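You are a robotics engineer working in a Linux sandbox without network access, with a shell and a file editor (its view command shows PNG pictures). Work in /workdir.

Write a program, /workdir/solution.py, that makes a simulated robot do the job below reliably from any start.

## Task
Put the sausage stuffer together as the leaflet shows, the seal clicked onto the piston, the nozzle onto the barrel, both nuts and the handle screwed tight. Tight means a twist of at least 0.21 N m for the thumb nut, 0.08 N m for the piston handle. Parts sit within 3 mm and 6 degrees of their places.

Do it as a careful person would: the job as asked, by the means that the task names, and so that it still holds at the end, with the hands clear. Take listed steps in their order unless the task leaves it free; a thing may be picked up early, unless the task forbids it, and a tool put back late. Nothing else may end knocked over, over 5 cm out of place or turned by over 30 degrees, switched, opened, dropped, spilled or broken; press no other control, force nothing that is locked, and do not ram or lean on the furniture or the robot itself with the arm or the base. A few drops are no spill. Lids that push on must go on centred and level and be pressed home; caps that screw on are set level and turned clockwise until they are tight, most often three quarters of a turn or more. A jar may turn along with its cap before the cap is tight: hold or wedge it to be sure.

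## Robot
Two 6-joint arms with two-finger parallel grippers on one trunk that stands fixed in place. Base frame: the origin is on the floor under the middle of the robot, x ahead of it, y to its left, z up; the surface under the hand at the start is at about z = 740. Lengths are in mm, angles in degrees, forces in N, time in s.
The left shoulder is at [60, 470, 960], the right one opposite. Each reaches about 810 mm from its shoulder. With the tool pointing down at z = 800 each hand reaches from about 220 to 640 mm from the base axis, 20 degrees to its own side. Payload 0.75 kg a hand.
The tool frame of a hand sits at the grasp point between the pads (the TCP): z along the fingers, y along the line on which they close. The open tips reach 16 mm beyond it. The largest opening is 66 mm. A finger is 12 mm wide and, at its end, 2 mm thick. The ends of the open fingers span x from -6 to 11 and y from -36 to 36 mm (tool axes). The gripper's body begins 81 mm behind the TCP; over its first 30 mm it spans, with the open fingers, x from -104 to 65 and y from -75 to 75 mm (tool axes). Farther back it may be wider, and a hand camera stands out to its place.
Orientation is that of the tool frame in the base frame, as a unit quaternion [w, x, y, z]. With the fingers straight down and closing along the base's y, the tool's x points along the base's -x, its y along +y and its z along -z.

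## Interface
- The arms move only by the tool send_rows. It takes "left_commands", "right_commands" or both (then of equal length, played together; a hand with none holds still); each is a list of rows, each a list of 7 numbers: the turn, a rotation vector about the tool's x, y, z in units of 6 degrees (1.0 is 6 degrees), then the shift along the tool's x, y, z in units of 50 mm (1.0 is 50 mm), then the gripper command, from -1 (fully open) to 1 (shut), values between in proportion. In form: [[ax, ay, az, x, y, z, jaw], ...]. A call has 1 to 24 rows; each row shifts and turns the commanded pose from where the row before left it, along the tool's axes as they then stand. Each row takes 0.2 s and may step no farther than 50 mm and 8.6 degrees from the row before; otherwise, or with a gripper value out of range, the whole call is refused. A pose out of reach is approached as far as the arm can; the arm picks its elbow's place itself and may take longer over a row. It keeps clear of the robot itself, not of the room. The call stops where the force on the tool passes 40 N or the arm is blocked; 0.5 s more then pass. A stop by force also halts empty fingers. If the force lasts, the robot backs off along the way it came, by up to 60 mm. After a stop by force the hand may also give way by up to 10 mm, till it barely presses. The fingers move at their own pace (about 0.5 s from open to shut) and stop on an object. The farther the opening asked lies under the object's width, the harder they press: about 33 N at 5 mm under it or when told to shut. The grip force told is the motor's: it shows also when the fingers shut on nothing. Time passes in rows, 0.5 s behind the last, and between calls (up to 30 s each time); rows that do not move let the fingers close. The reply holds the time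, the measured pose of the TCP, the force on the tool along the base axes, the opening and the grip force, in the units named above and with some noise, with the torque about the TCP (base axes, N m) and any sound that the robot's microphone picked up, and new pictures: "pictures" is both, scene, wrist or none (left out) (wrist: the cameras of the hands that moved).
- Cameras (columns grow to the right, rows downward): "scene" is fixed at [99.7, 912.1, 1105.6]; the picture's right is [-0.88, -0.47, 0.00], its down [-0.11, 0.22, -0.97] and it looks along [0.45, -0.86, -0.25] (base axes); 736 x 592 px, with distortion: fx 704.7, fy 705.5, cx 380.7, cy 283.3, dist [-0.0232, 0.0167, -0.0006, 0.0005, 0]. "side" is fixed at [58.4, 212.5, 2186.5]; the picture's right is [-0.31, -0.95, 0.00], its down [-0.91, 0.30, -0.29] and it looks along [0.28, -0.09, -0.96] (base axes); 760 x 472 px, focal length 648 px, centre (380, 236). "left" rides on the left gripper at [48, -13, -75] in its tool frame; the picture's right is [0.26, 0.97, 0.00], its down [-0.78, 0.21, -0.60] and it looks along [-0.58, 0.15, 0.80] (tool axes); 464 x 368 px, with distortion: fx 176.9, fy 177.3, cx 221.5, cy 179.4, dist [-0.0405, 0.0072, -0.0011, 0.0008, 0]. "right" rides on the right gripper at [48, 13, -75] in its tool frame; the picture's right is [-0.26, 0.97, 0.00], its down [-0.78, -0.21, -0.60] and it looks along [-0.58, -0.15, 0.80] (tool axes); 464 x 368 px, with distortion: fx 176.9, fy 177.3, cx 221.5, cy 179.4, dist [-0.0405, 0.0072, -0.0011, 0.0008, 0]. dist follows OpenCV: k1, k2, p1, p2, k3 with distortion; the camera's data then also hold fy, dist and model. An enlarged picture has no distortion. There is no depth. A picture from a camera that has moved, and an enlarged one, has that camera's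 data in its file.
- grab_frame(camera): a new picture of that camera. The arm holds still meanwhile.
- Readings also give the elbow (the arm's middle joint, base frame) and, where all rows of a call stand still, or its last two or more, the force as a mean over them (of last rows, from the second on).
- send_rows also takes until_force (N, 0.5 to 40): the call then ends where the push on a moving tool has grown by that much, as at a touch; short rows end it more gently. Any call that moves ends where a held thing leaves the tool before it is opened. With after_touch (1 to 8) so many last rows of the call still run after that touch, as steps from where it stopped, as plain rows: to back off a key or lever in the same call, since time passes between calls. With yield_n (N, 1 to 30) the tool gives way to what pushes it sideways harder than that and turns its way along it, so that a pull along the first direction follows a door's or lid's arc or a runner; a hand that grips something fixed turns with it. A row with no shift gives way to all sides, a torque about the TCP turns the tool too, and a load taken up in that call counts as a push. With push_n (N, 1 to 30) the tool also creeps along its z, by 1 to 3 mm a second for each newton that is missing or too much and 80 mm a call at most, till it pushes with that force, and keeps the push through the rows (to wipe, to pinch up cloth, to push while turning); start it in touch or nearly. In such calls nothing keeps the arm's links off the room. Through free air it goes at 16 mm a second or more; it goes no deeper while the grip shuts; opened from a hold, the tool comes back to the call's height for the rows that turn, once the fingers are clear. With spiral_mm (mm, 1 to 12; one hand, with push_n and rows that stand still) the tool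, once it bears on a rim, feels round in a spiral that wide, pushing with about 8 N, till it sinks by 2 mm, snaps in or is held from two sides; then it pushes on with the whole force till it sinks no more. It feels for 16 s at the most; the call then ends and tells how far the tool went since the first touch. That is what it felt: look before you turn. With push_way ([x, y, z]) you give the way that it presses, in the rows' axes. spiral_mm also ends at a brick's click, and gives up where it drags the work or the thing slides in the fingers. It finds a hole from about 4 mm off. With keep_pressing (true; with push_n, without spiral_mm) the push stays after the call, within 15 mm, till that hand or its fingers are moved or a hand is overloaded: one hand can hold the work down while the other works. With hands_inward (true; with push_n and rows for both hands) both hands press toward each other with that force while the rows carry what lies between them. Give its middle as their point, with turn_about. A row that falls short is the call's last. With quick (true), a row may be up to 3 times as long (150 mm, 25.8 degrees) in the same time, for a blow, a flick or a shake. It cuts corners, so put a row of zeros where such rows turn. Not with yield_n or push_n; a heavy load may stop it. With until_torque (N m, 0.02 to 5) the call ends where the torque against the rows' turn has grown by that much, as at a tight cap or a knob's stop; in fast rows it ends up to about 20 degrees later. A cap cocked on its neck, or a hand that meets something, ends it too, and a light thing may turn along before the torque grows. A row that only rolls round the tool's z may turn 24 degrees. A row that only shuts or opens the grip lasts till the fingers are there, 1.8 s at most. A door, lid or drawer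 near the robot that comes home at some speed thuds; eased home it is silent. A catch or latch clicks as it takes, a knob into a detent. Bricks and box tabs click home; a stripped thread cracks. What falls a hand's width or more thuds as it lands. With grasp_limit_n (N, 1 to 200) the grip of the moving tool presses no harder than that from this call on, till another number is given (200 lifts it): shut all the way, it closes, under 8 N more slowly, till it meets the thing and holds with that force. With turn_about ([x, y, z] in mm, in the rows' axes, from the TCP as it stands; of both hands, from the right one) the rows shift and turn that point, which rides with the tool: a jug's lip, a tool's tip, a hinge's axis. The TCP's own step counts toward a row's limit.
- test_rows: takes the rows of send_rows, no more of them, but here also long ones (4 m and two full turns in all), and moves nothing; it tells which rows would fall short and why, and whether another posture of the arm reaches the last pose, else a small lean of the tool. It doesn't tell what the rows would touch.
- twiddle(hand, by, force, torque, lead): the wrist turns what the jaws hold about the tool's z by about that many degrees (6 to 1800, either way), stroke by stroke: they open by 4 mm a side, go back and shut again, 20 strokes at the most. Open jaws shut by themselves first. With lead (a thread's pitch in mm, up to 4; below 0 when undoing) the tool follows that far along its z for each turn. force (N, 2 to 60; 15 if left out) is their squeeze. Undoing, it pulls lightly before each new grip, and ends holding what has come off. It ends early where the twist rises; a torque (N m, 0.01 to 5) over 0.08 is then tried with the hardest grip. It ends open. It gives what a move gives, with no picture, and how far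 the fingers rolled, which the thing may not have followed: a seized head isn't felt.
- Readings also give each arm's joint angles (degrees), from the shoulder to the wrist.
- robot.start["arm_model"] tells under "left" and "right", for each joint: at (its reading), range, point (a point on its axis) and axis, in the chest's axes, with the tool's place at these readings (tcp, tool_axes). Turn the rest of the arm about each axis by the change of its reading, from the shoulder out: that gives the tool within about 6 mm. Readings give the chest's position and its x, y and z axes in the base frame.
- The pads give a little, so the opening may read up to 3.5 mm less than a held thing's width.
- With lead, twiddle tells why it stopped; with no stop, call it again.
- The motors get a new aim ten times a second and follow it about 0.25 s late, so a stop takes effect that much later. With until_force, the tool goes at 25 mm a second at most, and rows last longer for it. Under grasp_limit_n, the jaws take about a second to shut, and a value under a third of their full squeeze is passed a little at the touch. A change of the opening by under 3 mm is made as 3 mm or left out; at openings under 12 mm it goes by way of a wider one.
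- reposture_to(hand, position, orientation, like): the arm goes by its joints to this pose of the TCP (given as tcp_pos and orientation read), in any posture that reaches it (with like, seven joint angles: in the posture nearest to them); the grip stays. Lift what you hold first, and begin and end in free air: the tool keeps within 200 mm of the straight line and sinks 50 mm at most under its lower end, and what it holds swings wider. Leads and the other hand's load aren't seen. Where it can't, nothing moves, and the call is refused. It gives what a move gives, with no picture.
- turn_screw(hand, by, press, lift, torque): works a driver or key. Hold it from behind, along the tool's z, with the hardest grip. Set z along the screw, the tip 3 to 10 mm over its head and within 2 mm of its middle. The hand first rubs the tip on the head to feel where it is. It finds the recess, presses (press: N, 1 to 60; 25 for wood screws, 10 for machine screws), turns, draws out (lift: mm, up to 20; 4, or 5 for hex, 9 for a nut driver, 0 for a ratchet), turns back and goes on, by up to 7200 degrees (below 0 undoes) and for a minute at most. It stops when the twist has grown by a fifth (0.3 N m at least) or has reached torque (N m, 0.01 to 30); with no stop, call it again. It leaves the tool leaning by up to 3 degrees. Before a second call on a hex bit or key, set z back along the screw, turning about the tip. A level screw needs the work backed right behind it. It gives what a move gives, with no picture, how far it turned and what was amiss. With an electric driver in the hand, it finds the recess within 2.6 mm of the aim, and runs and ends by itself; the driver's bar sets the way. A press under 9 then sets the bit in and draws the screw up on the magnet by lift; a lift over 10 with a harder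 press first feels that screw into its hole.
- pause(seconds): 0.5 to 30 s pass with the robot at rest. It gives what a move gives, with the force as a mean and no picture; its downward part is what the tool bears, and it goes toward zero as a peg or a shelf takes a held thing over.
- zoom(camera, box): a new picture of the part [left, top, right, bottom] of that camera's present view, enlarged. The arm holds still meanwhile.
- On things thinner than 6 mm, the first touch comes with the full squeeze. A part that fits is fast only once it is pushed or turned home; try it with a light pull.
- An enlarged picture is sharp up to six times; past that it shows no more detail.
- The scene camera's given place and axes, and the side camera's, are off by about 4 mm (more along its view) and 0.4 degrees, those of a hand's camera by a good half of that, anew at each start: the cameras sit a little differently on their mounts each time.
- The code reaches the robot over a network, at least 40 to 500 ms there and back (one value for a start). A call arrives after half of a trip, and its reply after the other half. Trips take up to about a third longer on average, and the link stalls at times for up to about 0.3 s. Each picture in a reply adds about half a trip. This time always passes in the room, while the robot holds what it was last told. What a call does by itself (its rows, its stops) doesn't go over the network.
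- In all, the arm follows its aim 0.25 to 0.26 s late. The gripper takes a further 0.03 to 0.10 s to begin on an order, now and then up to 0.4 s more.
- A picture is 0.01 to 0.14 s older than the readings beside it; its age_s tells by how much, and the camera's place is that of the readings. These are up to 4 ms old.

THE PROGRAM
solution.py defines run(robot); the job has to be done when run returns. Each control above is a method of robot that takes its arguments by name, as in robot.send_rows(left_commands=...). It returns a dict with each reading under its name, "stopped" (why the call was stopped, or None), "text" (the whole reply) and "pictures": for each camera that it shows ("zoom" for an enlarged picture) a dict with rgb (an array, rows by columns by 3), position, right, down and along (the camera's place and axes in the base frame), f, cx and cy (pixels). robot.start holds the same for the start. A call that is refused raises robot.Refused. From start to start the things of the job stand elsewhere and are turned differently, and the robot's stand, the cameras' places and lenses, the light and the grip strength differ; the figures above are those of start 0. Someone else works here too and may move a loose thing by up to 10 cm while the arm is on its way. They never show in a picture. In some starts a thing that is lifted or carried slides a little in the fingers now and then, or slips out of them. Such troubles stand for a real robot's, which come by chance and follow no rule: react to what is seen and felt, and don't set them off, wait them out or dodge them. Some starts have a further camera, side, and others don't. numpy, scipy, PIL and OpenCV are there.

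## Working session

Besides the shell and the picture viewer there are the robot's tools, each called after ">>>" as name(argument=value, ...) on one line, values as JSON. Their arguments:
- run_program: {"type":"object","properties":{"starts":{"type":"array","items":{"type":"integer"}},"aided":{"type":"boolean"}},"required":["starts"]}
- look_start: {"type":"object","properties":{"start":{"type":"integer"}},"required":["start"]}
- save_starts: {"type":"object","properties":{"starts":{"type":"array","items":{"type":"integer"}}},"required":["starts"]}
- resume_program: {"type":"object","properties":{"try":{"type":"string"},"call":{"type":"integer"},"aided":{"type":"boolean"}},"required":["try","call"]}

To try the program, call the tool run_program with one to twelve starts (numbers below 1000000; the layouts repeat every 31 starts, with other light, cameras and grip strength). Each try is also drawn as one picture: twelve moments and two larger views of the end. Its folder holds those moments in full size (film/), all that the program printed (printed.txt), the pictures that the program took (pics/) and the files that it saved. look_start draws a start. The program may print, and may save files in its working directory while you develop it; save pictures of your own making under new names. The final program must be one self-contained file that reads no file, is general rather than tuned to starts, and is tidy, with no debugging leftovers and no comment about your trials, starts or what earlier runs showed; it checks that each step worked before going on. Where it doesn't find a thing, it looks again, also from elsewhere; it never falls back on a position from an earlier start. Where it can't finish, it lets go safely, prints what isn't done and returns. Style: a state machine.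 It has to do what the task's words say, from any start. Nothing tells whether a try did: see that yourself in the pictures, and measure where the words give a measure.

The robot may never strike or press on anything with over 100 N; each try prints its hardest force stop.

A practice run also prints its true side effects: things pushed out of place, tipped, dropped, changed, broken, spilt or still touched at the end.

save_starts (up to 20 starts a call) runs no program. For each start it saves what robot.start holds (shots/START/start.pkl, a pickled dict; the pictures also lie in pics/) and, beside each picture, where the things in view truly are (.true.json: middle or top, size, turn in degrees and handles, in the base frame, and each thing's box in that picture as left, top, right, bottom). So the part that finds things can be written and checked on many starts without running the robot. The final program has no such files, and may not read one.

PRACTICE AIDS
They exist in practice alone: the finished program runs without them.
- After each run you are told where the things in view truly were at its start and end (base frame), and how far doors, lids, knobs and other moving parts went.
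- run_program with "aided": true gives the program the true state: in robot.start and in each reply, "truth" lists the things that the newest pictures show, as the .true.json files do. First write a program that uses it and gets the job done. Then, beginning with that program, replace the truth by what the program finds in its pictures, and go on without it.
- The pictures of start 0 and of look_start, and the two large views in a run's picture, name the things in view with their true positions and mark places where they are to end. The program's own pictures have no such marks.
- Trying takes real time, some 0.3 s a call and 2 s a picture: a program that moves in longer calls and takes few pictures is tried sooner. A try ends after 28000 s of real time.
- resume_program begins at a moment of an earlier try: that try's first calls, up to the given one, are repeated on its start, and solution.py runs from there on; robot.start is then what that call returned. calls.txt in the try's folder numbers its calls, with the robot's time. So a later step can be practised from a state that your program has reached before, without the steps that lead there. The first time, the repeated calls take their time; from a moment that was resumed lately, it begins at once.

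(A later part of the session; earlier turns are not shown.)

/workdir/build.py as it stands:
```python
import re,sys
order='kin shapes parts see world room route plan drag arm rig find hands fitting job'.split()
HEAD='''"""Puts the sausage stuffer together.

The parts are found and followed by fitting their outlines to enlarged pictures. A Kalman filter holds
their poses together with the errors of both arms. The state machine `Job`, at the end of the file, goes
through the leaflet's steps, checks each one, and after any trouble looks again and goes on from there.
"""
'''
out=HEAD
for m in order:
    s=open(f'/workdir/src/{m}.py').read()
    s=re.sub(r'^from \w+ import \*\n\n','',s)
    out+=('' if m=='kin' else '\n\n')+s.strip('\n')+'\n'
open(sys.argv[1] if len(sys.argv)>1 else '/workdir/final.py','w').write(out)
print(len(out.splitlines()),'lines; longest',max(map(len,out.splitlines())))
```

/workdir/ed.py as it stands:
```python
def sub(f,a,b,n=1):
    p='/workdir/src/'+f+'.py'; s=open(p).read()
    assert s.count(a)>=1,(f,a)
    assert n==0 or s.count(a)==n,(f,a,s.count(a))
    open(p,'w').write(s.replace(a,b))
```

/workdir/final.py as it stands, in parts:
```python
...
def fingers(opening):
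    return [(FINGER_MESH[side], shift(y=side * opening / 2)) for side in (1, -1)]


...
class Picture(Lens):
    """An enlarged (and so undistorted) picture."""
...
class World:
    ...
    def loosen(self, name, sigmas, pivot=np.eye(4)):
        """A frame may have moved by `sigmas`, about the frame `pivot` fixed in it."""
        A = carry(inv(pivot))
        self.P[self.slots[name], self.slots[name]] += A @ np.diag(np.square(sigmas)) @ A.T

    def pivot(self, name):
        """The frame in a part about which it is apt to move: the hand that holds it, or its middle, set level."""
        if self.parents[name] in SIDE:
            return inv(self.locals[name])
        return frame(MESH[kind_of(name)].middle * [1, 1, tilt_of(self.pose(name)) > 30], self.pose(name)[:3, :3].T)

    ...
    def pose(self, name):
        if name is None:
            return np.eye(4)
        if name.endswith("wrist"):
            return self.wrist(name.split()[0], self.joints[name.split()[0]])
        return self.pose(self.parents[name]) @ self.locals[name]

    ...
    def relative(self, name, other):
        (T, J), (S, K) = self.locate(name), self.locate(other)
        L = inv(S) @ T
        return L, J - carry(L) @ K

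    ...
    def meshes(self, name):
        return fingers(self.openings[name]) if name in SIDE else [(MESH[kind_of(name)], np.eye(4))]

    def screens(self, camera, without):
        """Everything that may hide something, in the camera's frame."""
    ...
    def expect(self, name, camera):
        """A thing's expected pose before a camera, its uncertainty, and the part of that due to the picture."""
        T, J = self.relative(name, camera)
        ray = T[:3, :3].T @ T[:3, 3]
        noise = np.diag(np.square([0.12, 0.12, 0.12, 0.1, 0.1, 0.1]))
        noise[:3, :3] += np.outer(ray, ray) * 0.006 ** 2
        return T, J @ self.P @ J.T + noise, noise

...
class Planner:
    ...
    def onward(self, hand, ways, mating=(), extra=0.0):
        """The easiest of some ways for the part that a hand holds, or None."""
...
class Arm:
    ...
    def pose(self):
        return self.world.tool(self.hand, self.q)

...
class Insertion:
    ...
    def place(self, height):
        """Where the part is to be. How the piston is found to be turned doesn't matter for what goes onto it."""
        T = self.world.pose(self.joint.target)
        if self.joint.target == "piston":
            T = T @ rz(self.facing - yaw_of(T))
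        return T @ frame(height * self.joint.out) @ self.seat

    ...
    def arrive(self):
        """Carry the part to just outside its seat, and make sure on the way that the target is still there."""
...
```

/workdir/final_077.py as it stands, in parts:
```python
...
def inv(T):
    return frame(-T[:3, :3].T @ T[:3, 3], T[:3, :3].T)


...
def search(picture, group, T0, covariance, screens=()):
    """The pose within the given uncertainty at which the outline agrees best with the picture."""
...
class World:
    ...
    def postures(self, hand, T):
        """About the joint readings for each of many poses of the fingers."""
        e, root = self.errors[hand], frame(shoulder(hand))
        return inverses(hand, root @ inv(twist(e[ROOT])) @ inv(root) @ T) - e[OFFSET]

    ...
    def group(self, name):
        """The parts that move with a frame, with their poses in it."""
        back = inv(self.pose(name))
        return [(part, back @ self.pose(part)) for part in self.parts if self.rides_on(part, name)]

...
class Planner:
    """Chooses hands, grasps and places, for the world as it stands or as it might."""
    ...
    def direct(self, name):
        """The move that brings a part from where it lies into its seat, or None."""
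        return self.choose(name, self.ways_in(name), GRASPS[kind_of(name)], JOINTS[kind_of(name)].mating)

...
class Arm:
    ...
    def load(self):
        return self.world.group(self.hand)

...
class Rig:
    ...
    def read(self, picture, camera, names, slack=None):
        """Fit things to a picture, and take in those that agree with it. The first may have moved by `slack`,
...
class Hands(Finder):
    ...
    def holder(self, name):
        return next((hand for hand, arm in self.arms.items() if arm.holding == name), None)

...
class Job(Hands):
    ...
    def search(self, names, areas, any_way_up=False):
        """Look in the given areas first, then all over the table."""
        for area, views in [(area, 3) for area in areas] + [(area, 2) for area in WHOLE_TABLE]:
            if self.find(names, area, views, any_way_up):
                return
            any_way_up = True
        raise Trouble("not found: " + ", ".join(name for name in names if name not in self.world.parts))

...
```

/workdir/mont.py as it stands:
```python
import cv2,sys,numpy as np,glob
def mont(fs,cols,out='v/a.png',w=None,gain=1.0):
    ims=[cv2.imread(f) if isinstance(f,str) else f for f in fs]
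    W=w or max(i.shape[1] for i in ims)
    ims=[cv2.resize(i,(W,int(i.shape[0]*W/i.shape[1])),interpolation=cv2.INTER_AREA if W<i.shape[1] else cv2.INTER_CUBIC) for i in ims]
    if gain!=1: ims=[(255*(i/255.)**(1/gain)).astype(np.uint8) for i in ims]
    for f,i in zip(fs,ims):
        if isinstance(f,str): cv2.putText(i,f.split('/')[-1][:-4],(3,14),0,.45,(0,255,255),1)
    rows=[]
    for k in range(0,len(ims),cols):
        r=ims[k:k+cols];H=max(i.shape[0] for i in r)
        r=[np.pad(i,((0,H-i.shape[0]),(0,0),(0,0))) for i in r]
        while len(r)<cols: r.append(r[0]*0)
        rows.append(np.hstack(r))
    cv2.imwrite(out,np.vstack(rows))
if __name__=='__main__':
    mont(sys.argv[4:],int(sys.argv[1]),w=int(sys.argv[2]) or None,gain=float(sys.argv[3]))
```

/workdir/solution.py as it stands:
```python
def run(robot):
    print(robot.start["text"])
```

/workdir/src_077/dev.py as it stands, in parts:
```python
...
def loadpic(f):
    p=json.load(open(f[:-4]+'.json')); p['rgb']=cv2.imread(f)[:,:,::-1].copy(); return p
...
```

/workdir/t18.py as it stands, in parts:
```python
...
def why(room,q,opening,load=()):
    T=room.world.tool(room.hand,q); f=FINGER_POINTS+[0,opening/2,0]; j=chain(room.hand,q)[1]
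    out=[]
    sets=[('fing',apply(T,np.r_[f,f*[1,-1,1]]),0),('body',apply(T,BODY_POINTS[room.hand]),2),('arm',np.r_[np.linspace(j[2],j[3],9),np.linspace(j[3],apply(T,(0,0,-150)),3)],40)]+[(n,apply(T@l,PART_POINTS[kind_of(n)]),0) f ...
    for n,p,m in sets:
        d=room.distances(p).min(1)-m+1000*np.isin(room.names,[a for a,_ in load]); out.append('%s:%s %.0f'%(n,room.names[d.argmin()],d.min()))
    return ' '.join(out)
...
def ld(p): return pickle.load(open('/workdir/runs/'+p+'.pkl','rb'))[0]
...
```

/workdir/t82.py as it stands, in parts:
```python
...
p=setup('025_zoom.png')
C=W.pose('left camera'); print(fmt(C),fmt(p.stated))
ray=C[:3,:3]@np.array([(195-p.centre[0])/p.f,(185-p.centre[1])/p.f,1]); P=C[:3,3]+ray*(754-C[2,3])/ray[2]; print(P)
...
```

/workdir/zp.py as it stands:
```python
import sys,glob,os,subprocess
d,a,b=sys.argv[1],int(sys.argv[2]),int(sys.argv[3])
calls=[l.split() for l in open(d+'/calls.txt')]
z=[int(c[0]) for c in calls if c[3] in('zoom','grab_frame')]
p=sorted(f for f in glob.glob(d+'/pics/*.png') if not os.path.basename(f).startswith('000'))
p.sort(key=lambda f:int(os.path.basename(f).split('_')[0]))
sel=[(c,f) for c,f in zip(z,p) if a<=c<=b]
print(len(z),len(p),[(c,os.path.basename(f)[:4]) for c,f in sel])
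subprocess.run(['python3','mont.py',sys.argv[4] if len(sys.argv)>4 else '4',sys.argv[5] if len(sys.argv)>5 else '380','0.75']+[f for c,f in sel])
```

```bash
cd /workdir && cp final_077.py solution.py && cat > t84.py <<'EOF'
from t18 import *
import glob,re
seen=0
for log in sorted(glob.glob('/workdir/runs/0[4-7]*/log.txt')):
    t=open(log).read(); d=os.path.dirname(log)
    m=re.search(r'SAVED (\d+) at call \d+\nSTATE NOZZLE',t)
    if not m: continue
    try: j=pickle.load(open(d+'/state_%s.pkl'%m.group(1),'rb'))[0]
    except Exception as e: continue
    W=j.world; P=Planner(W)
    if j.holder('nozzle') or 'nozzle' not in W.parts: continue
    W.dead_ends=[]
    mv=P.direct('nozzle')
    if not mv: print(d[-12:],'none'); continue
    T=mv.way[-1]@mv.grasp.pose; q=W.postures(mv.hand,T); G=mv.grasp.pose
    print(d[-12:],mv.hand,'cost %.1f'%mv.cost,'lean %.0f'%np.degrees(np.arcsin(-G[0,2])),'cam out' if G[0,0]>0 else 'cam in',why(P.rooms[mv.hand],q,25.5,[('nozzle',inv(G))]).split(' arm')[0])
EOF
python3 t84.py 2>&1 | sort -t: -k3 | awk '{print}' | sort -k13 -n | head -70
```

```text
/040_start10 left cost 2.0 lean -0 cam in fing:barrel 20 body:barrel 13
/040_start11 left cost 2.3 lean -0 cam out fing:barrel 16 body:barrel 6
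/040_start12 left cost 0.6 lean -0 cam out fing:barrel 16 body:barrel 18
/040_start15 left cost 1.1 lean 15 cam in fing:barrel 17 body:barrel 25
/040_start20 left cost 1.1 lean -0 cam out fing:barrel 17 body:barrel 7
/040_start21 left cost 0.7 lean -0 cam out fing:barrel 16 body:barrel 6
/040_start26 left cost 0.9 lean -0 cam out fing:barrel 17 body:barrel 7
/040_start27 right cost 0.4 lean 15 cam out fing:barrel 17 body:base 14
/040_start28 left cost 1.7 lean -0 cam out fing:barrel 16 body:barrel 7
/041_start10 left cost 1.2 lean 15 cam in fing:barrel 18 body:barrel 26
/041_start11 left cost 2.2 lean -0 cam out fing:barrel 16 body:barrel 7
/041_start12 left cost 0.6 lean -0 cam out fing:barrel 16 body:barrel 18
/041_start13 left cost 1.4 lean -0 cam out fing:barrel 16 body:barrel 6
/041_start15 left cost 0.9 lean -0 cam out fing:barrel 16 body:barrel 8
/041_start20 left cost 0.7 lean -0 cam out fing:barrel 16 body:barrel 18
/041_start21 left cost 0.3 lean -0 cam out fing:barrel 16 body:barrel 18
/041_start23 left cost 0.3 lean -0 cam out fing:barrel 17 body:barrel 19
/041_start26 left cost 0.9 lean -0 cam out fing:barrel 17 body:barrel 7
/041_start27 right cost 0.5 lean 15 cam out fing:barrel 18 body:base 14
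/044_start34 right cost 0.5 lean 15 cam out fing:barrel 18 body:base 22
/044_start43 left cost 0.6 lean -0 cam out fing:barrel 16 body:barrel 18
/044_start45 left cost 0.8 lean -0 cam out fing:barrel 17 body:barrel 8
/044_start47 left cost 0.2 lean -0 cam out fing:barrel 16 body:barrel 19
/044_start48 left cost 1.4 lean -0 cam out fing:barrel 16 body:barrel 7
/044_start49 left cost 0.3 lean -0 cam out fing:barrel 16 body:barrel 18
/044_start51 left cost 0.6 lean -0 cam out fing:barrel 16 body:barrel 18
/044_start56 left cost 0.2 lean 15 cam out fing:barrel 18 body:barrel 37
/044_start59 left cost 1.3 lean -0 cam out fing:barrel 17 body:barrel 18
/044_start60 none
/044_start61 left cost 2.4 lean -0 cam in fing:barrel 19 body:barrel 13
/044_start86 left cost 4.6 lean -0 cam out fing:barrel 17 body:robot 2
/045_start62 left cost 0.9 lean -0 cam out fing:barrel 16 body:barrel 8
/045_start63 left cost 0.9 lean 15 cam in fing:barrel 17 body:barrel 26
/045_start64 left cost 1.5 lean -0 cam out fing:barrel 18 body:base 11
/045_start67 left cost 0.9 lean -0 cam out fing:barrel 17 body:barrel 6
/045_start68 left cost 0.2 lean -0 cam out fing:barrel 16 body:barrel 18
/045_start69 left cost 0.9 lean 15 cam in fing:barrel 17 body:table 37
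/045_start70 left cost 0.3 lean -0 cam out fing:barrel 16 body:barrel 18
/045_start71 left cost 0.5 lean -0 cam out fing:barrel 16 body:barrel 17
/045_start74 left cost 0.6 lean -0 cam out fing:barrel 16 body:barrel 18
/048_start72 left cost 1.3 lean 15 cam in fing:barrel 17 body:table 36
/049_start73 left cost 1.9 lean -0 cam out fing:barrel 17 body:barrel 7
/050_start68 none
54_start1003 left cost 1.0 lean 15 cam in fing:barrel 17 body:barrel 26
67_start2012 left cost 1.2 lean -0 cam out fing:barrel 17 body:barrel 18
67_start2013 right cost 4.6 lean -0 cam in fing:barrel 20 body:base 30
67_start2014 left cost 2.0 lean -0 cam out fing:barrel 17 body:barrel 7
67_start2015 left cost 1.0 lean -0 cam out fing:barrel 16 body:barrel 6
67_start2016 left cost 0.9 lean -0 cam out fing:barrel 16 body:barrel 6
67_start2017 left cost 1.2 lean -0 cam out fing:barrel 17 body:barrel 7
67_start2018 right cost 0.5 lean 15 cam out fing:barrel 18 body:base 22
67_start2019 left cost 0.3 lean -0 cam out fing:barrel 17 body:barrel 18
67_start2020 left cost 0.8 lean -0 cam out fing:barrel 17 body:barrel 7
67_start2021 left cost 0.2 lean -0 cam out fing:barrel 16 body:barrel 17
67_start2022 left cost 1.2 lean -0 cam out fing:barrel 17 body:barrel 7
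67_start2023 left cost 2.2 lean -0 cam in fing:barrel 19 body:barrel 14
74_start3028 left cost 0.3 lean -0 cam out fing:barrel 16 body:barrel 18
74_start3030 left cost 1.1 lean -0 cam out fing:barrel 16 body:barrel 7
74_start3034 right cost 3.6 lean -0 cam out fing:barrel 18 body:base 11
```

```bash
cd /workdir && cat > t85.py <<'EOF'
from t18 import *
j=ld('074_start3028/state_%s'%__import__('re').search(r'SAVED (\d+) at call \d+\nSTATE NOZZLE',open('/workdir/runs/074_start3028/log.txt').read()).group(1)); W=j.world
W.openings['left']=17.3
for f in ('154','156','159','171','183','202','205'):
    p=Picture(loadpic('/workdir/runs/077_start5014/pics/%s_zoom.png'%f)); best=[]
    for g in GRASPS['nozzle']:
        if abs(g.pose[1,2])>0.01 or g.pose[0,0]<0: continue
        W.put('nozzle',inv(g.pose),EXACT,'left'); W.loosen('nozzle',(3,1,3,2,8,2),W.pivot('nozzle'))
        T,C,_=W.expect('nozzle','left camera')
        fit=Fit(p,W.meshes('nozzle'),T,C,[s for s in W.screens('left camera','nozzle') if np.linalg.norm(s[1][:3,3])<130][:2])
        best.append((fit.score,W.relative('left camera','left')[0]@fit.pose))
    s,H=max(best,key=lambda x:x[0]); G=inv(H)
    print(f,'%.2f'%s,'TCP in nozzle',np.round(G[:3,3],1),'lean %.1f'%np.degrees(np.arcsin(-G[0,2])))
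EOF
python3 t85.py
```

```text
154 0.83 TCP in nozzle [43.2  3.8  2.9] lean 0.1
156 0.58 TCP in nozzle [43.4  3.2  4.4] lean -6.5
159 0.89 TCP in nozzle [43.3  3.8  4.1] lean -7.5
171 0.89 TCP in nozzle [43.5  3.8  3.8] lean -6.9
183 0.89 TCP in nozzle [43.5  3.8  3.8] lean -5.9
202 0.80 TCP in nozzle [43.9  3.8  3.6] lean -2.6
205 0.90 TCP in nozzle [43.9  3.8  3.4] lean -2.8
```

```bash
cd /workdir && python3 - <<'EOF'
from ed import sub
sub('job','''        """Carry a held part to its seat, or put it down if the hand can't take it there."""
''','''        """Carry a held part to its seat, or put it down if the hand can't take it there.
        Returns the insertion if the way in is still clear as the part then sits in the fingers."""
''')
sub('job','''        insertion.arrive()
        return insertion
''','''        insertion.arrive()
        way = np.array([insertion.place(height) for height in (joint.entry, 0)])
        return None if Planner(world).onward(hand, way[None], joint.mating) is None else insertion
''')
EOF
python3 zp.py runs/077_start5007 535 590 6 240
```

```text
228 228 [(535, '583_'), (538, '586_'), (540, '588_'), (543, '591_'), (551, '599_'), (554, '602_'), (555, '603_'), (557, '606_'), (559, '608_'), (560, '609_'), (563, '612_'), (565, '614_'), (567, '616_'), (568, '617_'), (576, '625_'), (588, '638_')]
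```

View /workdir/v/a.png

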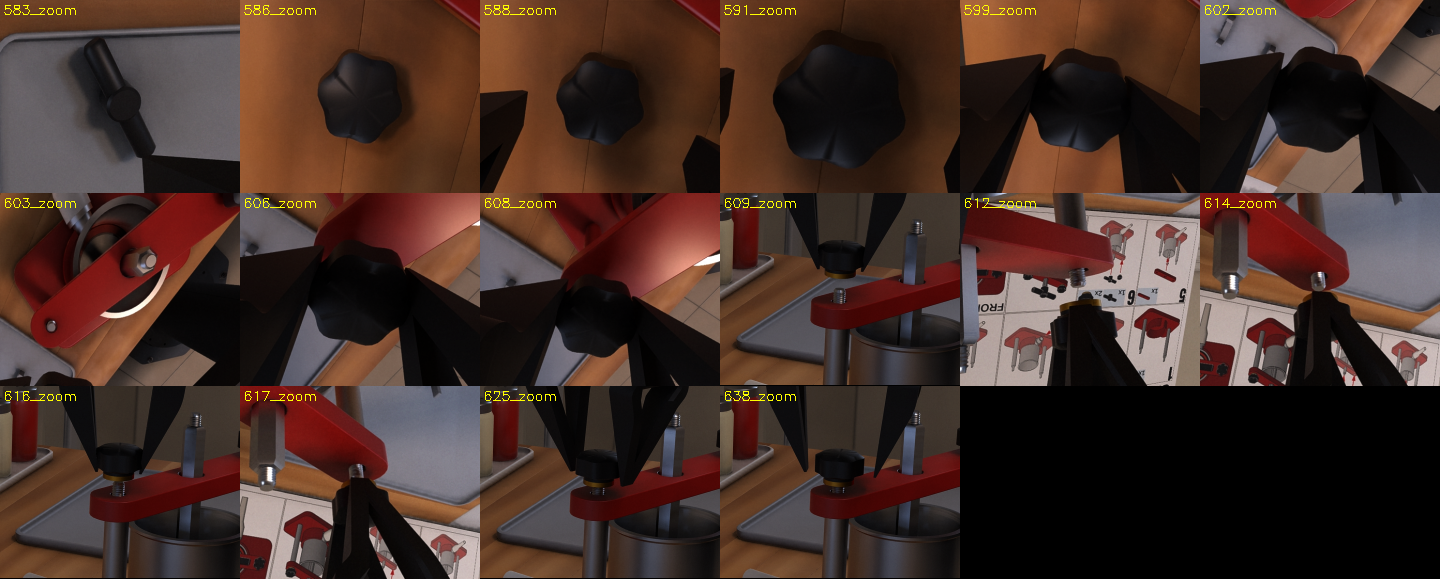

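```bash
cd /workdir && diff -r src_077 src -x __pycache__ ; cmp solution.py final_077.py && echo same; wc -l solution.py
```

```text
diff -r -x __pycache__ src_077/job.py src/job.py
156c156,157
<         """Carry a held part to its seat, or put it down if the hand can't take it there."""
---
>         """Carry a held part to its seat, or put it down if the hand can't take it there.
>         Returns the insertion if the way in is still clear as the part then sits in the fingers."""
167c168,169
<         return insertion
---
>         way = np.array([insertion.place(height) for height in (joint.entry, 0)])
>         return None if Planner(world).onward(hand, way[None], joint.mating) is None else insertion
same
3161 solution.py
```

```bash
cd /workdir && cat src/job.py
```

```text
from fitting import *

# ------------------------------------------------------- the state machine

STATE_OF = {"barrel": "BARREL", "nozzle": "NOZZLE", "seal": "SEAL", "piston": "PISTON", "bridge": "BRIDGE",
            NUTS[0]: "NUT", NUTS[1]: "NUT", "handle": "HANDLE"}
BESIDE = {"left": ("barrel", "nozzle", NUTS[0]), "right": ("piston", "bridge", "seal", "handle", NUTS[1])}
MIDDLE = region((440, 0), (130, 230))
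WHOLE_TABLE = [region((420, y), (220, 170)) for y in (0, 300, -300, 520, -520)]
MOST_TROUBLES, MOST_DRAGS = 16, 9


class OutOfReach(NoWay):
    """A part can't be brought to its seat with the base where it is."""


class Job(Hands):
    """Each state does one step, checks it, and returns the next state."""

    def __init__(self, robot):
        super().__init__(robot)
        self.done, self.troubles, self.drags, self.surveyed = set(), Counter(), 0, False
        self.states = {"SURVEY": self.survey, "BASE": self.site_base, "BARREL": self.fit_barrel,
                       "NOZZLE": self.fit_nozzle, "SEAL": self.fit_seal, "PISTON": self.fit_piston,
                       "BRIDGE": self.fit_bridge, "NUT": self.fit_screw, "HANDLE": self.fit_screw,
                       "CHECK": self.check, "RECOVER": self.recover, "GIVE UP": self.give_up}

    def run(self, state="SURVEY"):
        while state != "END":
            print(state)
            try:
                state = self.states[state]()
            except Exception as trouble:
                print("trouble:", trouble)
                state = self.after_trouble(state, trouble)
        print("not done: " + ", ".join(self.todo) if self.todo else "the stuffer is together")

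    def after_trouble(self, state, trouble):
        self.troubles[state] += 1
        if state == "GIVE UP":
            return "END"
        self.world.dead_ends += getattr(trouble, "dead_ends", ())
        if self.troubles[state] > 6 or sum(self.troubles.values()) > MOST_TROUBLES:
            return "GIVE UP"
        return "BASE" if isinstance(trouble, OutOfReach) and state != "BASE" and self.troubles[state] % 2 else "RECOVER"

    @property
    def todo(self):
        return [name for name in LOOSE_PARTS if name not in self.done]

    def next_step(self, finished=None):
        if finished:
            self.done.add(finished)
            self.world.dead_ends = []
        return STATE_OF[self.todo[0]] if self.todo else "CHECK"

    # Finding things

    def search(self, names, areas, any_way_up=False):
        """Look in the given areas first, then all over the table."""
        for area, views in [(area, 3) for area in areas] + [(area, 2) for area in WHOLE_TABLE]:
            if self.find(names, area, views, any_way_up):
                return
            any_way_up = True
        raise Trouble("not found: " + ", ".join(name for name in names if name not in self.world.parts))

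    def calibrate(self, hand):
        """Learn an arm's errors from the base and from its own fingers."""
        points, earlier = ball(self.world.pose("base")[:3, 3] + 50 * UP, 110), []
        self.look(hand, [hand])
        while len(earlier) < 4 and self.overview(points, None, earlier, [hand]) == hand:
            if self.look(hand, ["base"]):
                return
        self.world.forget("base")
        raise Trouble(f"the {hand} camera doesn't see the base")

    def survey(self):
        world = self.world
        for hand, arm in self.arms.items():
            self.withdraw(hand, max(TABLE + 300 - arm.pose[2, 3], 1), up=True)
        for hand in sorted(SIDE, key=lambda hand: -SIDE[hand] * self.arms[hand].pose[1, 3]):
            self.park(hand)
        if "base" not in world.parts:
            self.scan("scene", ["base"], MIDDLE, cover(MIDDLE, 110), False)
            self.search(["base"], [MIDDLE])
        for hand, side in SIDE.items():
            self.calibrate(hand)
            tray = hand + " tray"
            if not self.find([tray], region(world.pose("base")[:2, 3] + (-35, 340 * side), (100, 85)), 4):
                raise Trouble(f"the {tray} is not found")
            self.find(BESIDE[hand], region(world.pose(tray)[:2, 3] - (10, 45 * side), (190, 205)))
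        self.search(LOOSE_PARTS, [region(world.pose("base")[:2, 3], (200, 220))])
        self.surveyed = True
        return "BASE"

    # Placing the base

    def site_base(self):
        for hand, arm in self.arms.items():
            if arm.holding:
                self.put_away(hand)
        _, goal, drag = Siting(self.world).plan() if self.drags < MOST_DRAGS else (None, None, None)
        if drag is None:
            return self.next_step()
        self.drags += 1
        for name in drag.blockers[:1]:
            swept = self.world
            for k, T in enumerate([*drag.move.way[::3], drag.move.way[-1], goal]):
                swept = swept.imagine(f"{k} base", T)
            spots = Planner(swept).spots(name)
            moves = Planner(self.world.imagine("base", goal)).moves(name, 3, Planner(self.world), spots)
            if not moves:
                raise NoWay(f"the {name} can't be moved out of the base's way")
            self.relay(name, moves[0])
        if not drag.blockers:
            self.drag(drag)
        return "BASE"

    # Fitting the parts

    def bring(self, name):
        """Fetch a part, by way of other places if need be, and hold it before its seat."""
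        for hand, arm in self.arms.items():
            if arm.holding and (arm.holding != name or self.troubles[STATE_OF[name]] % 2 == 0):
                self.put_away(hand)
        for _ in range(8):
            try:
                insertion = self.carry_on(name) if self.holder(name) else self.fetch(name)
            except OutOfReach:
                raise
            except NoWay as trouble:
                print("planning again:", trouble)
                self.world.dead_ends += trouble.dead_ends
                continue
            if insertion:
                return insertion
        raise Trouble(f"the {name} could not be fetched")

    def fetch(self, name):
        """Make the first move with a part. If it sits part way in its seat, it is only taken hold of."""
        world, planner = self.world, Planner(self.world)
        moves = planner.moves(name) or planner.detour(name)
        if not moves:
            move = name == "barrel" and rank(world.pose(name)) == 1 and planner.swivel()
            if not move:
                raise OutOfReach(f"the {name} can't be brought to its place")
            return self.swivel(move)
        if len(moves) > 1:
            return self.relay(name, moves[0])
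        if not is_within(world, name, JOINTS[kind_of(name)].entry):
            return self.take(name, moves[0])
        self.take(name, moves[0], 0)
        return Insertion(self, moves[0].hand, nearest_seat(world, name))

    def carry_on(self, name):
        """Carry a held part to its seat, or put it down if the hand can't take it there.
        Returns the insertion if the way in is still clear as the part then sits in the fingers."""
        world, hand, joint, planner = self.world, self.holder(name), JOINTS[kind_of(name)], Planner(self.world)
        ways = planner.ways_in(name)
        wound = -SIDE[hand] * world.postures(hand, ways[:, -1] @ inv(world.locals[name]))[:, 5]
        way = planner.onward(hand, ways, joint.mating, np.nan_to_num(wound + 160) / 25 * (kind_of(name) in SCREWS))
        if way is None:
            world.dead_ends += [(hand, T) for T in ways[:1, -1] @ inv(world.locals[name])]
        if way is None or (kind_of(name) in SCREWS and tilt_of(world.locals[name]) < 155):
            return self.put_away(hand)
        insertion = Insertion(self, hand, inv(world.pose(joint.target)) @ way[-1])
        insertion.arrive()
        way = np.array([insertion.place(height) for height in (joint.entry, 0)])
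        return None if Planner(world).onward(hand, way[None], joint.mating) is None else insertion

    def is_seated(self, name):
        """See whether a part sits in its place."""
        world, joint = self.world, JOINTS[kind_of(name)]
        world.loosen(name, (1.5, 1.5, 2, 1, 1, 2))
        needed = np.maximum(joint.precision, (0.7, 0.7, 0.8, 1, 1, 1))
        seen = self.measure(name, joint.target, np.eye(4), needed, free=self.free_hands())
        return seen and is_within(world, name, 2.5)

    def leave(self, insertion, distance=50.0):
        """Let go of a fitted part and check it."""
        world, name = self.world, insertion.name
        self.let_go(insertion.hand, insertion.joint.target)
        self.withdraw(insertion.hand, distance)
        world.put(name, insertion.seat, EXACT, insertion.joint.target)
        world.loosen("base", 0.5 * np.array(NUDGED))
        if not (self.is_seated(name) or self.is_seated(name)):
            world.attach(name, None)
            raise Trouble(f"the {name} is not in its seat")
        return self.next_step(name)

    def fit_barrel(self):
        insertion = self.bring("barrel")
        insertion.enter(insertion.joint.entry)
        insertion.sink(3)
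        return self.leave(insertion)

    def fit_nozzle(self):
        insertion = self.bring("nozzle")
        insertion.enter(insertion.joint.entry)
        snaps = self.snaps
        for down in (0.2, 0.5):
            for force in (5, 10, 13, 16, 19, 22, 25):
                if self.snaps == snaps and insertion.height > -4:
                    insertion.push(0, force, down * force)
            insertion.arm.push(insertion.arm.pose)
            if self.snaps > snaps:
                return self.leave(insertion)
            self.world.loosen("base", NUDGED)
            self.check_load(insertion.hand)
            insertion.measure(0, (0.7, 0.7, 0.7, 99, 1, 1))
        insertion.arm.push(insertion.tool(insertion.joint.entry + 10))
        raise Trouble("the nozzle does not click on")

    def fit_seal(self):
        if self.holder("seal") or misfit(self.world, "seal")[1] > 25:
            insertion = self.bring("seal")
            insertion.line_up(insertion.joint.entry)
            self.lay_seal(insertion)
        elif not self.seal_is_centred():
            self.centre_seal()
        self.world.attach("seal", "piston")
        for _ in range(3):
            if self.press_seal():
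                return self.next_step("seal")
        raise Trouble("the seal does not click on")

    def seal_is_centred(self):
        """Whether the seal lies squarely enough round the piston's head to be pressed home."""
        out, beside, askew = misfit(self.world, "seal")
        return out < 0 and beside < 2 and askew < 11

    def lay_seal(self, insertion):
        """Lower the seal, which is round the piston's rod, onto its head."""
        insertion.arm.glide(insertion.tool(22), 10)
        self.check_load(insertion.hand)
        insertion.line_up(3, (0.4, 0.4, 0.5, 0.7, 0.7, 99))
        for _ in range(4):
            insertion.push(0)
            if misfit(self.world, "seal")[1] < 1:
                break
        self.let_go(insertion.hand, "piston", 8)
        insertion.arm.glide(shift(z=15) @ insertion.arm.pose)
        self.withdraw(insertion.hand)

    def centre_seal(self):
        """Lift a seal that lies askew on the piston's head and lay it down again, or else nudge it."""
        piston, seat = self.world.pose("piston"), nearest_seat(self.world, "seal")
        ways = [[piston @ shift(z=height) @ seat @ rz(angle) for height in (22, 0)] for angle in (0, 20, -20)]
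        move = Planner(self.world).choose("seal", ways, ASKEW_GRASPS, ["piston"], extra=np.array([0, 2, 2]))
        if move is None:
            return self.nudge_seal()
        self.take("seal", move, 25)
        self.lay_seal(Insertion(self, move.hand, inv(piston) @ move.way[-1]))

    def nudge_seal(self):
        """Push the seal towards the piston's middle with the shut fingers."""
        world = self.world
        off = (world.pose("seal") - world.pose("piston"))[:3, 3] * (1, 1, 0)
        turn = rz(bearing(off) - yaw_of(world.pose("seal")))
        move = Planner(world).take("seal", [g._replace(pose=turn @ g.pose) for g in SEAL_NUDGES])
        if move is None:
            raise NoWay("there is no room to centre the seal")
        self.approach("seal", move)
        arm, room = self.arms[move.hand], Room(world, move.hand)
        start, others = arm.pose, set(room.names) - {"seal"}
        free = next((x for x in range(15) if room.finger_room(frame(-x * unit(off)) @ start, 0, others) < 0), 15)
        arm.push(frame(-(free + 2) * unit(off) - off) @ start, step=2)
        arm.push(start)
        self.withdraw(move.hand)

    def see_seal(self):
        """Check that the seal lies round the piston's head. Returns its height there."""
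        world = self.world
        world.loosen("piston", (1.5, 1.5, 0.1, 0.1, 0.1, 2))
        world.put("seal", shift(z=FLANGE + 1.5) @ rz(yaw_of(world.locals["seal"])), (1.5, 1.5, 4, 4, 4, 1), "piston")
        near = ball(apply(world.pose("piston"), (0, 0, HUB_TOP)), 50)
        seen = self.measure("seal", "piston", np.eye(4), (0.4, 0.4, 0.3, 0.7, 0.7, 99), near, self.free_hands())
        if not (seen and self.seal_is_centred()):
            world.forget("seal")
            raise Trouble("the seal is not on the piston")
        return world.locals["seal"][2, 3]

    def press_seal(self):
        """Press the seal down with both fingertips. Returns whether it clicked home."""
        world, snaps = self.world, self.snaps
        self.see_seal()
        move = Planner(world).take("seal", [g._replace(cost=RANDOM.uniform(0, 1)) for g in SEAL_PRESSES])
        if move is None:
            raise NoWay("there is no room to press the seal")
        arm = self.arms[move.hand]

        def tool(height):
            seal = shift(z=FLANGE + height - PRESS_GAP) @ rz(yaw_of(world.locals["seal"]))
            return world.pose("piston") @ seal @ move.grasp.pose

        self.park(OTHER[move.hand])
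        self.go(move.hand, tool(22) @ shift(z=-BACK_OFF), move.grasp.opening)
        self.look(move.hand, ["piston", "seal"], ball(apply(world.pose("piston"), (0, 0, 40)), 60))
        arm.glide(tool(20))
        self.look(move.hand, ["piston", "seal"], ball(apply(world.pose("piston"), (0, 0, HUB_TOP)), 45))
        arm.settle(tool(14), 1, loose=UP)
        arm.push(tool(6))
        arm.settle(tool(5), 0.8, loose=UP, tries=3)
        for force in (0, 6, 12, 17, 22, 26):
            if self.snaps == snaps:
                arm.push(tool(0), -force * UP)
        arm.push(tool(22))
        self.withdraw(move.hand)
        return self.see_seal() < FLANGE + (1.5 if self.snaps > snaps else 0.4)

    def fit_piston(self):
        insertion = self.bring("piston")
        insertion.enter(insertion.joint.entry)
        insertion.sink(5)
        return self.leave(insertion)

    def fit_bridge(self):
        insertion = self.bring("bridge")
        seat = insertion.seat
        rod = apply(self.world.relative("piston", "base")[0], (0, 0, ROD_TOP))
        insertion.seat = shift(rod[0], rod[1]) @ seat
        insertion.line_up(insertion.joint.entry)
        insertion.enter(rod[2] - POST_SHOULDER)
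        insertion.seat = seat
        insertion.enter(STUD_TOP - POST_SHOULDER, (0.35, 0.35, 1, 0.5, 0.5, 0.25))
        insertion.sink(3)
        return self.leave(insertion, 70)

    def fit_screw(self):
        world, name = self.world, self.todo[0]
        screw = SCREWS[kind_of(name)]
        if not self.holder(name) and is_within(world, name, JOINTS[kind_of(name)].entry + 2):
            world.attach(name, JOINTS[kind_of(name)].target)
            move = Planner(world).take(name, GRASPS[kind_of(name)], back_off=HOVER)
            if move is None:
                raise OutOfReach(f"the {name} can't be reached on its stud")
            self.park(OTHER[move.hand])
            self.go(move.hand, world.pose(name) @ move.grasp.pose @ shift(z=-26), screw.opening)
            screwing = Screwing(self, move.hand, name)
        else:
            insertion = self.bring(name)
            insertion.start_thread()
            self.let_go(insertion.hand, insertion.joint.target)
            insertion.arm.jaws(screw.opening)
            screwing = Screwing(self, insertion.hand, name)
            screwing.advance(0)
        world.screwing = screwing.hand
        screwing.run_down()
        screwing.tighten()
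        world.screwing = None
        if not is_within(world, name, 2.5):
            raise Trouble(f"the {name} is tight, but not in its place")
        return self.next_step(name)

    def check(self):
        """Look the finished stuffer over, and take the hands away."""
        for name in ("nozzle", "bridge", *NUTS, "handle"):
            if not (self.is_seated(name) or self.is_seated(name)):
                self.done.discard(name)
                raise Trouble(f"the {name} is not in its place any more")
        for hand in SIDE:
            self.park(hand)
        return "END"

    # Troubles

    def clear_hands(self):
        """Open the empty hands, and take both away from the work."""
        for arm in self.arms.values():
            arm.push(arm.pose)
            if not arm.holding and arm.width < 1:
                arm.jaws(arm.opening + 10)
        self.world.screwing = None
        for hand, arm in self.arms.items():
            if Room(self.world, hand).clearance(arm.q, arm.opening, arm.load) < 15:
                self.withdraw(hand, up=bool(arm.holding))
        for hand in sorted(SIDE, key=lambda hand: -SIDE[hand] * self.arms[hand].pose[1, 3]):
            self.park(hand)
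            if self.arms[hand].is_free:
                self.arms[hand].jaws(WIDEST)

    def review(self, name):
        """Look whether a part is where the model has it, and forget it if it is not."""
        world, earlier = self.world, []
        points = ball(apply(world.pose(name), MESH[kind_of(name)].middle), MESH[kind_of(name)].radius + 20)
        for camera in [*self.free_hands(), "scene", None, None]:
            if camera is None:
                camera = self.overview(points, None, earlier)
            elif self.visible(camera, points).mean() < 0.6:
                continue
            fit = self.look(camera, [name], slack=(2, 2, 2, 2, 2, 20) if world.parents[name] else SHOVED).get(name)
            if fit and fit.score > (0.8 if name == "seal" else SURE):
                return
        world.forget(name)

    def find_in_seat(self, name):
        """Look whether a part that was lost near its seat has come to lie in it or over it."""
        world, joint = self.world, JOINTS.get(kind_of(name))
        if joint is None or joint.target not in world.parts:
            return False
        (out, beside, _), last = misfit(world, name), world.locals[name]
        if beside < 25 and -30 < out < joint.entry + 60:
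            low, high = (-9, 3) if name == "seal" else (0, np.clip(out, 4, joint.entry))
            world.put(name, frame((low + high) / 2 * joint.out) @ nearest_seat(world, name),
                      np.r_[1 + (high - low) / 3 * joint.out, 1.5, 1.5, 1.5], joint.target)
            self.review(name)
        if name not in world.parts:
            world.locals[name] = last
        return name in world.parts

    def start_afresh(self, name):
        """Give up what the model says about a part that keeps making trouble."""
        if self.holder(name):
            self.put_away(self.holder(name))
            self.clear_hands()
        self.world.forget(name)

    def recover(self):
        """Clear the hands, see where everything is, and go on with the first step that is not done."""
        world = self.world
        self.clear_hands()
        if not self.surveyed:
            return "SURVEY"
        for name in ("base", *(self.todo if len(self.free_hands()) == 2 else self.todo[:1])):
            if name in self.todo[:1] and self.troubles[STATE_OF[name]] % 3 == 2:
                self.start_afresh(name)
            elif name in world.parts and not self.holder(name):
                self.review(name)
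            if name not in world.parts and world.parents[name] is None and not self.find_in_seat(name):
                self.search([name], [region(world.locals[name][:3, 3], (140, 140))], name != "base")
        return self.next_step() if self.done else "BASE"

    def give_up(self):
        self.clear_hands()
        for hand, arm in self.arms.items():
            if arm.holding:
                self.put_away(hand)
                self.park(hand)
        return "END"


def run(robot):
    Job(robot).run()
```

```bash
cd /workdir && python3 build.py final.py && python3 unused.py; python3 build.py solution.py && cp solution.py final_079.py && rm -rf src_079 && cp -r src src_079 && diff final_077.py final_079.py
```

```text
3163 lines; longest 120
unused []
twice []
long []
methods []
attrs set()
funcs ['run']
never set run state
3163 lines; longest 120
2876c2876,2877
<         """Carry a held part to its seat, or put it down if the hand can't take it there."""
---
>         """Carry a held part to its seat, or put it down if the hand can't take it there.
>         Returns the insertion if the way in is still clear as the part then sits in the fingers."""
2887c2888,2889
<         return insertion
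---
>         way = np.array([insertion.place(height) for height in (joint.entry, 0)])
>         return None if Planner(world).onward(hand, way[None], joint.mating) is None else insertion
```

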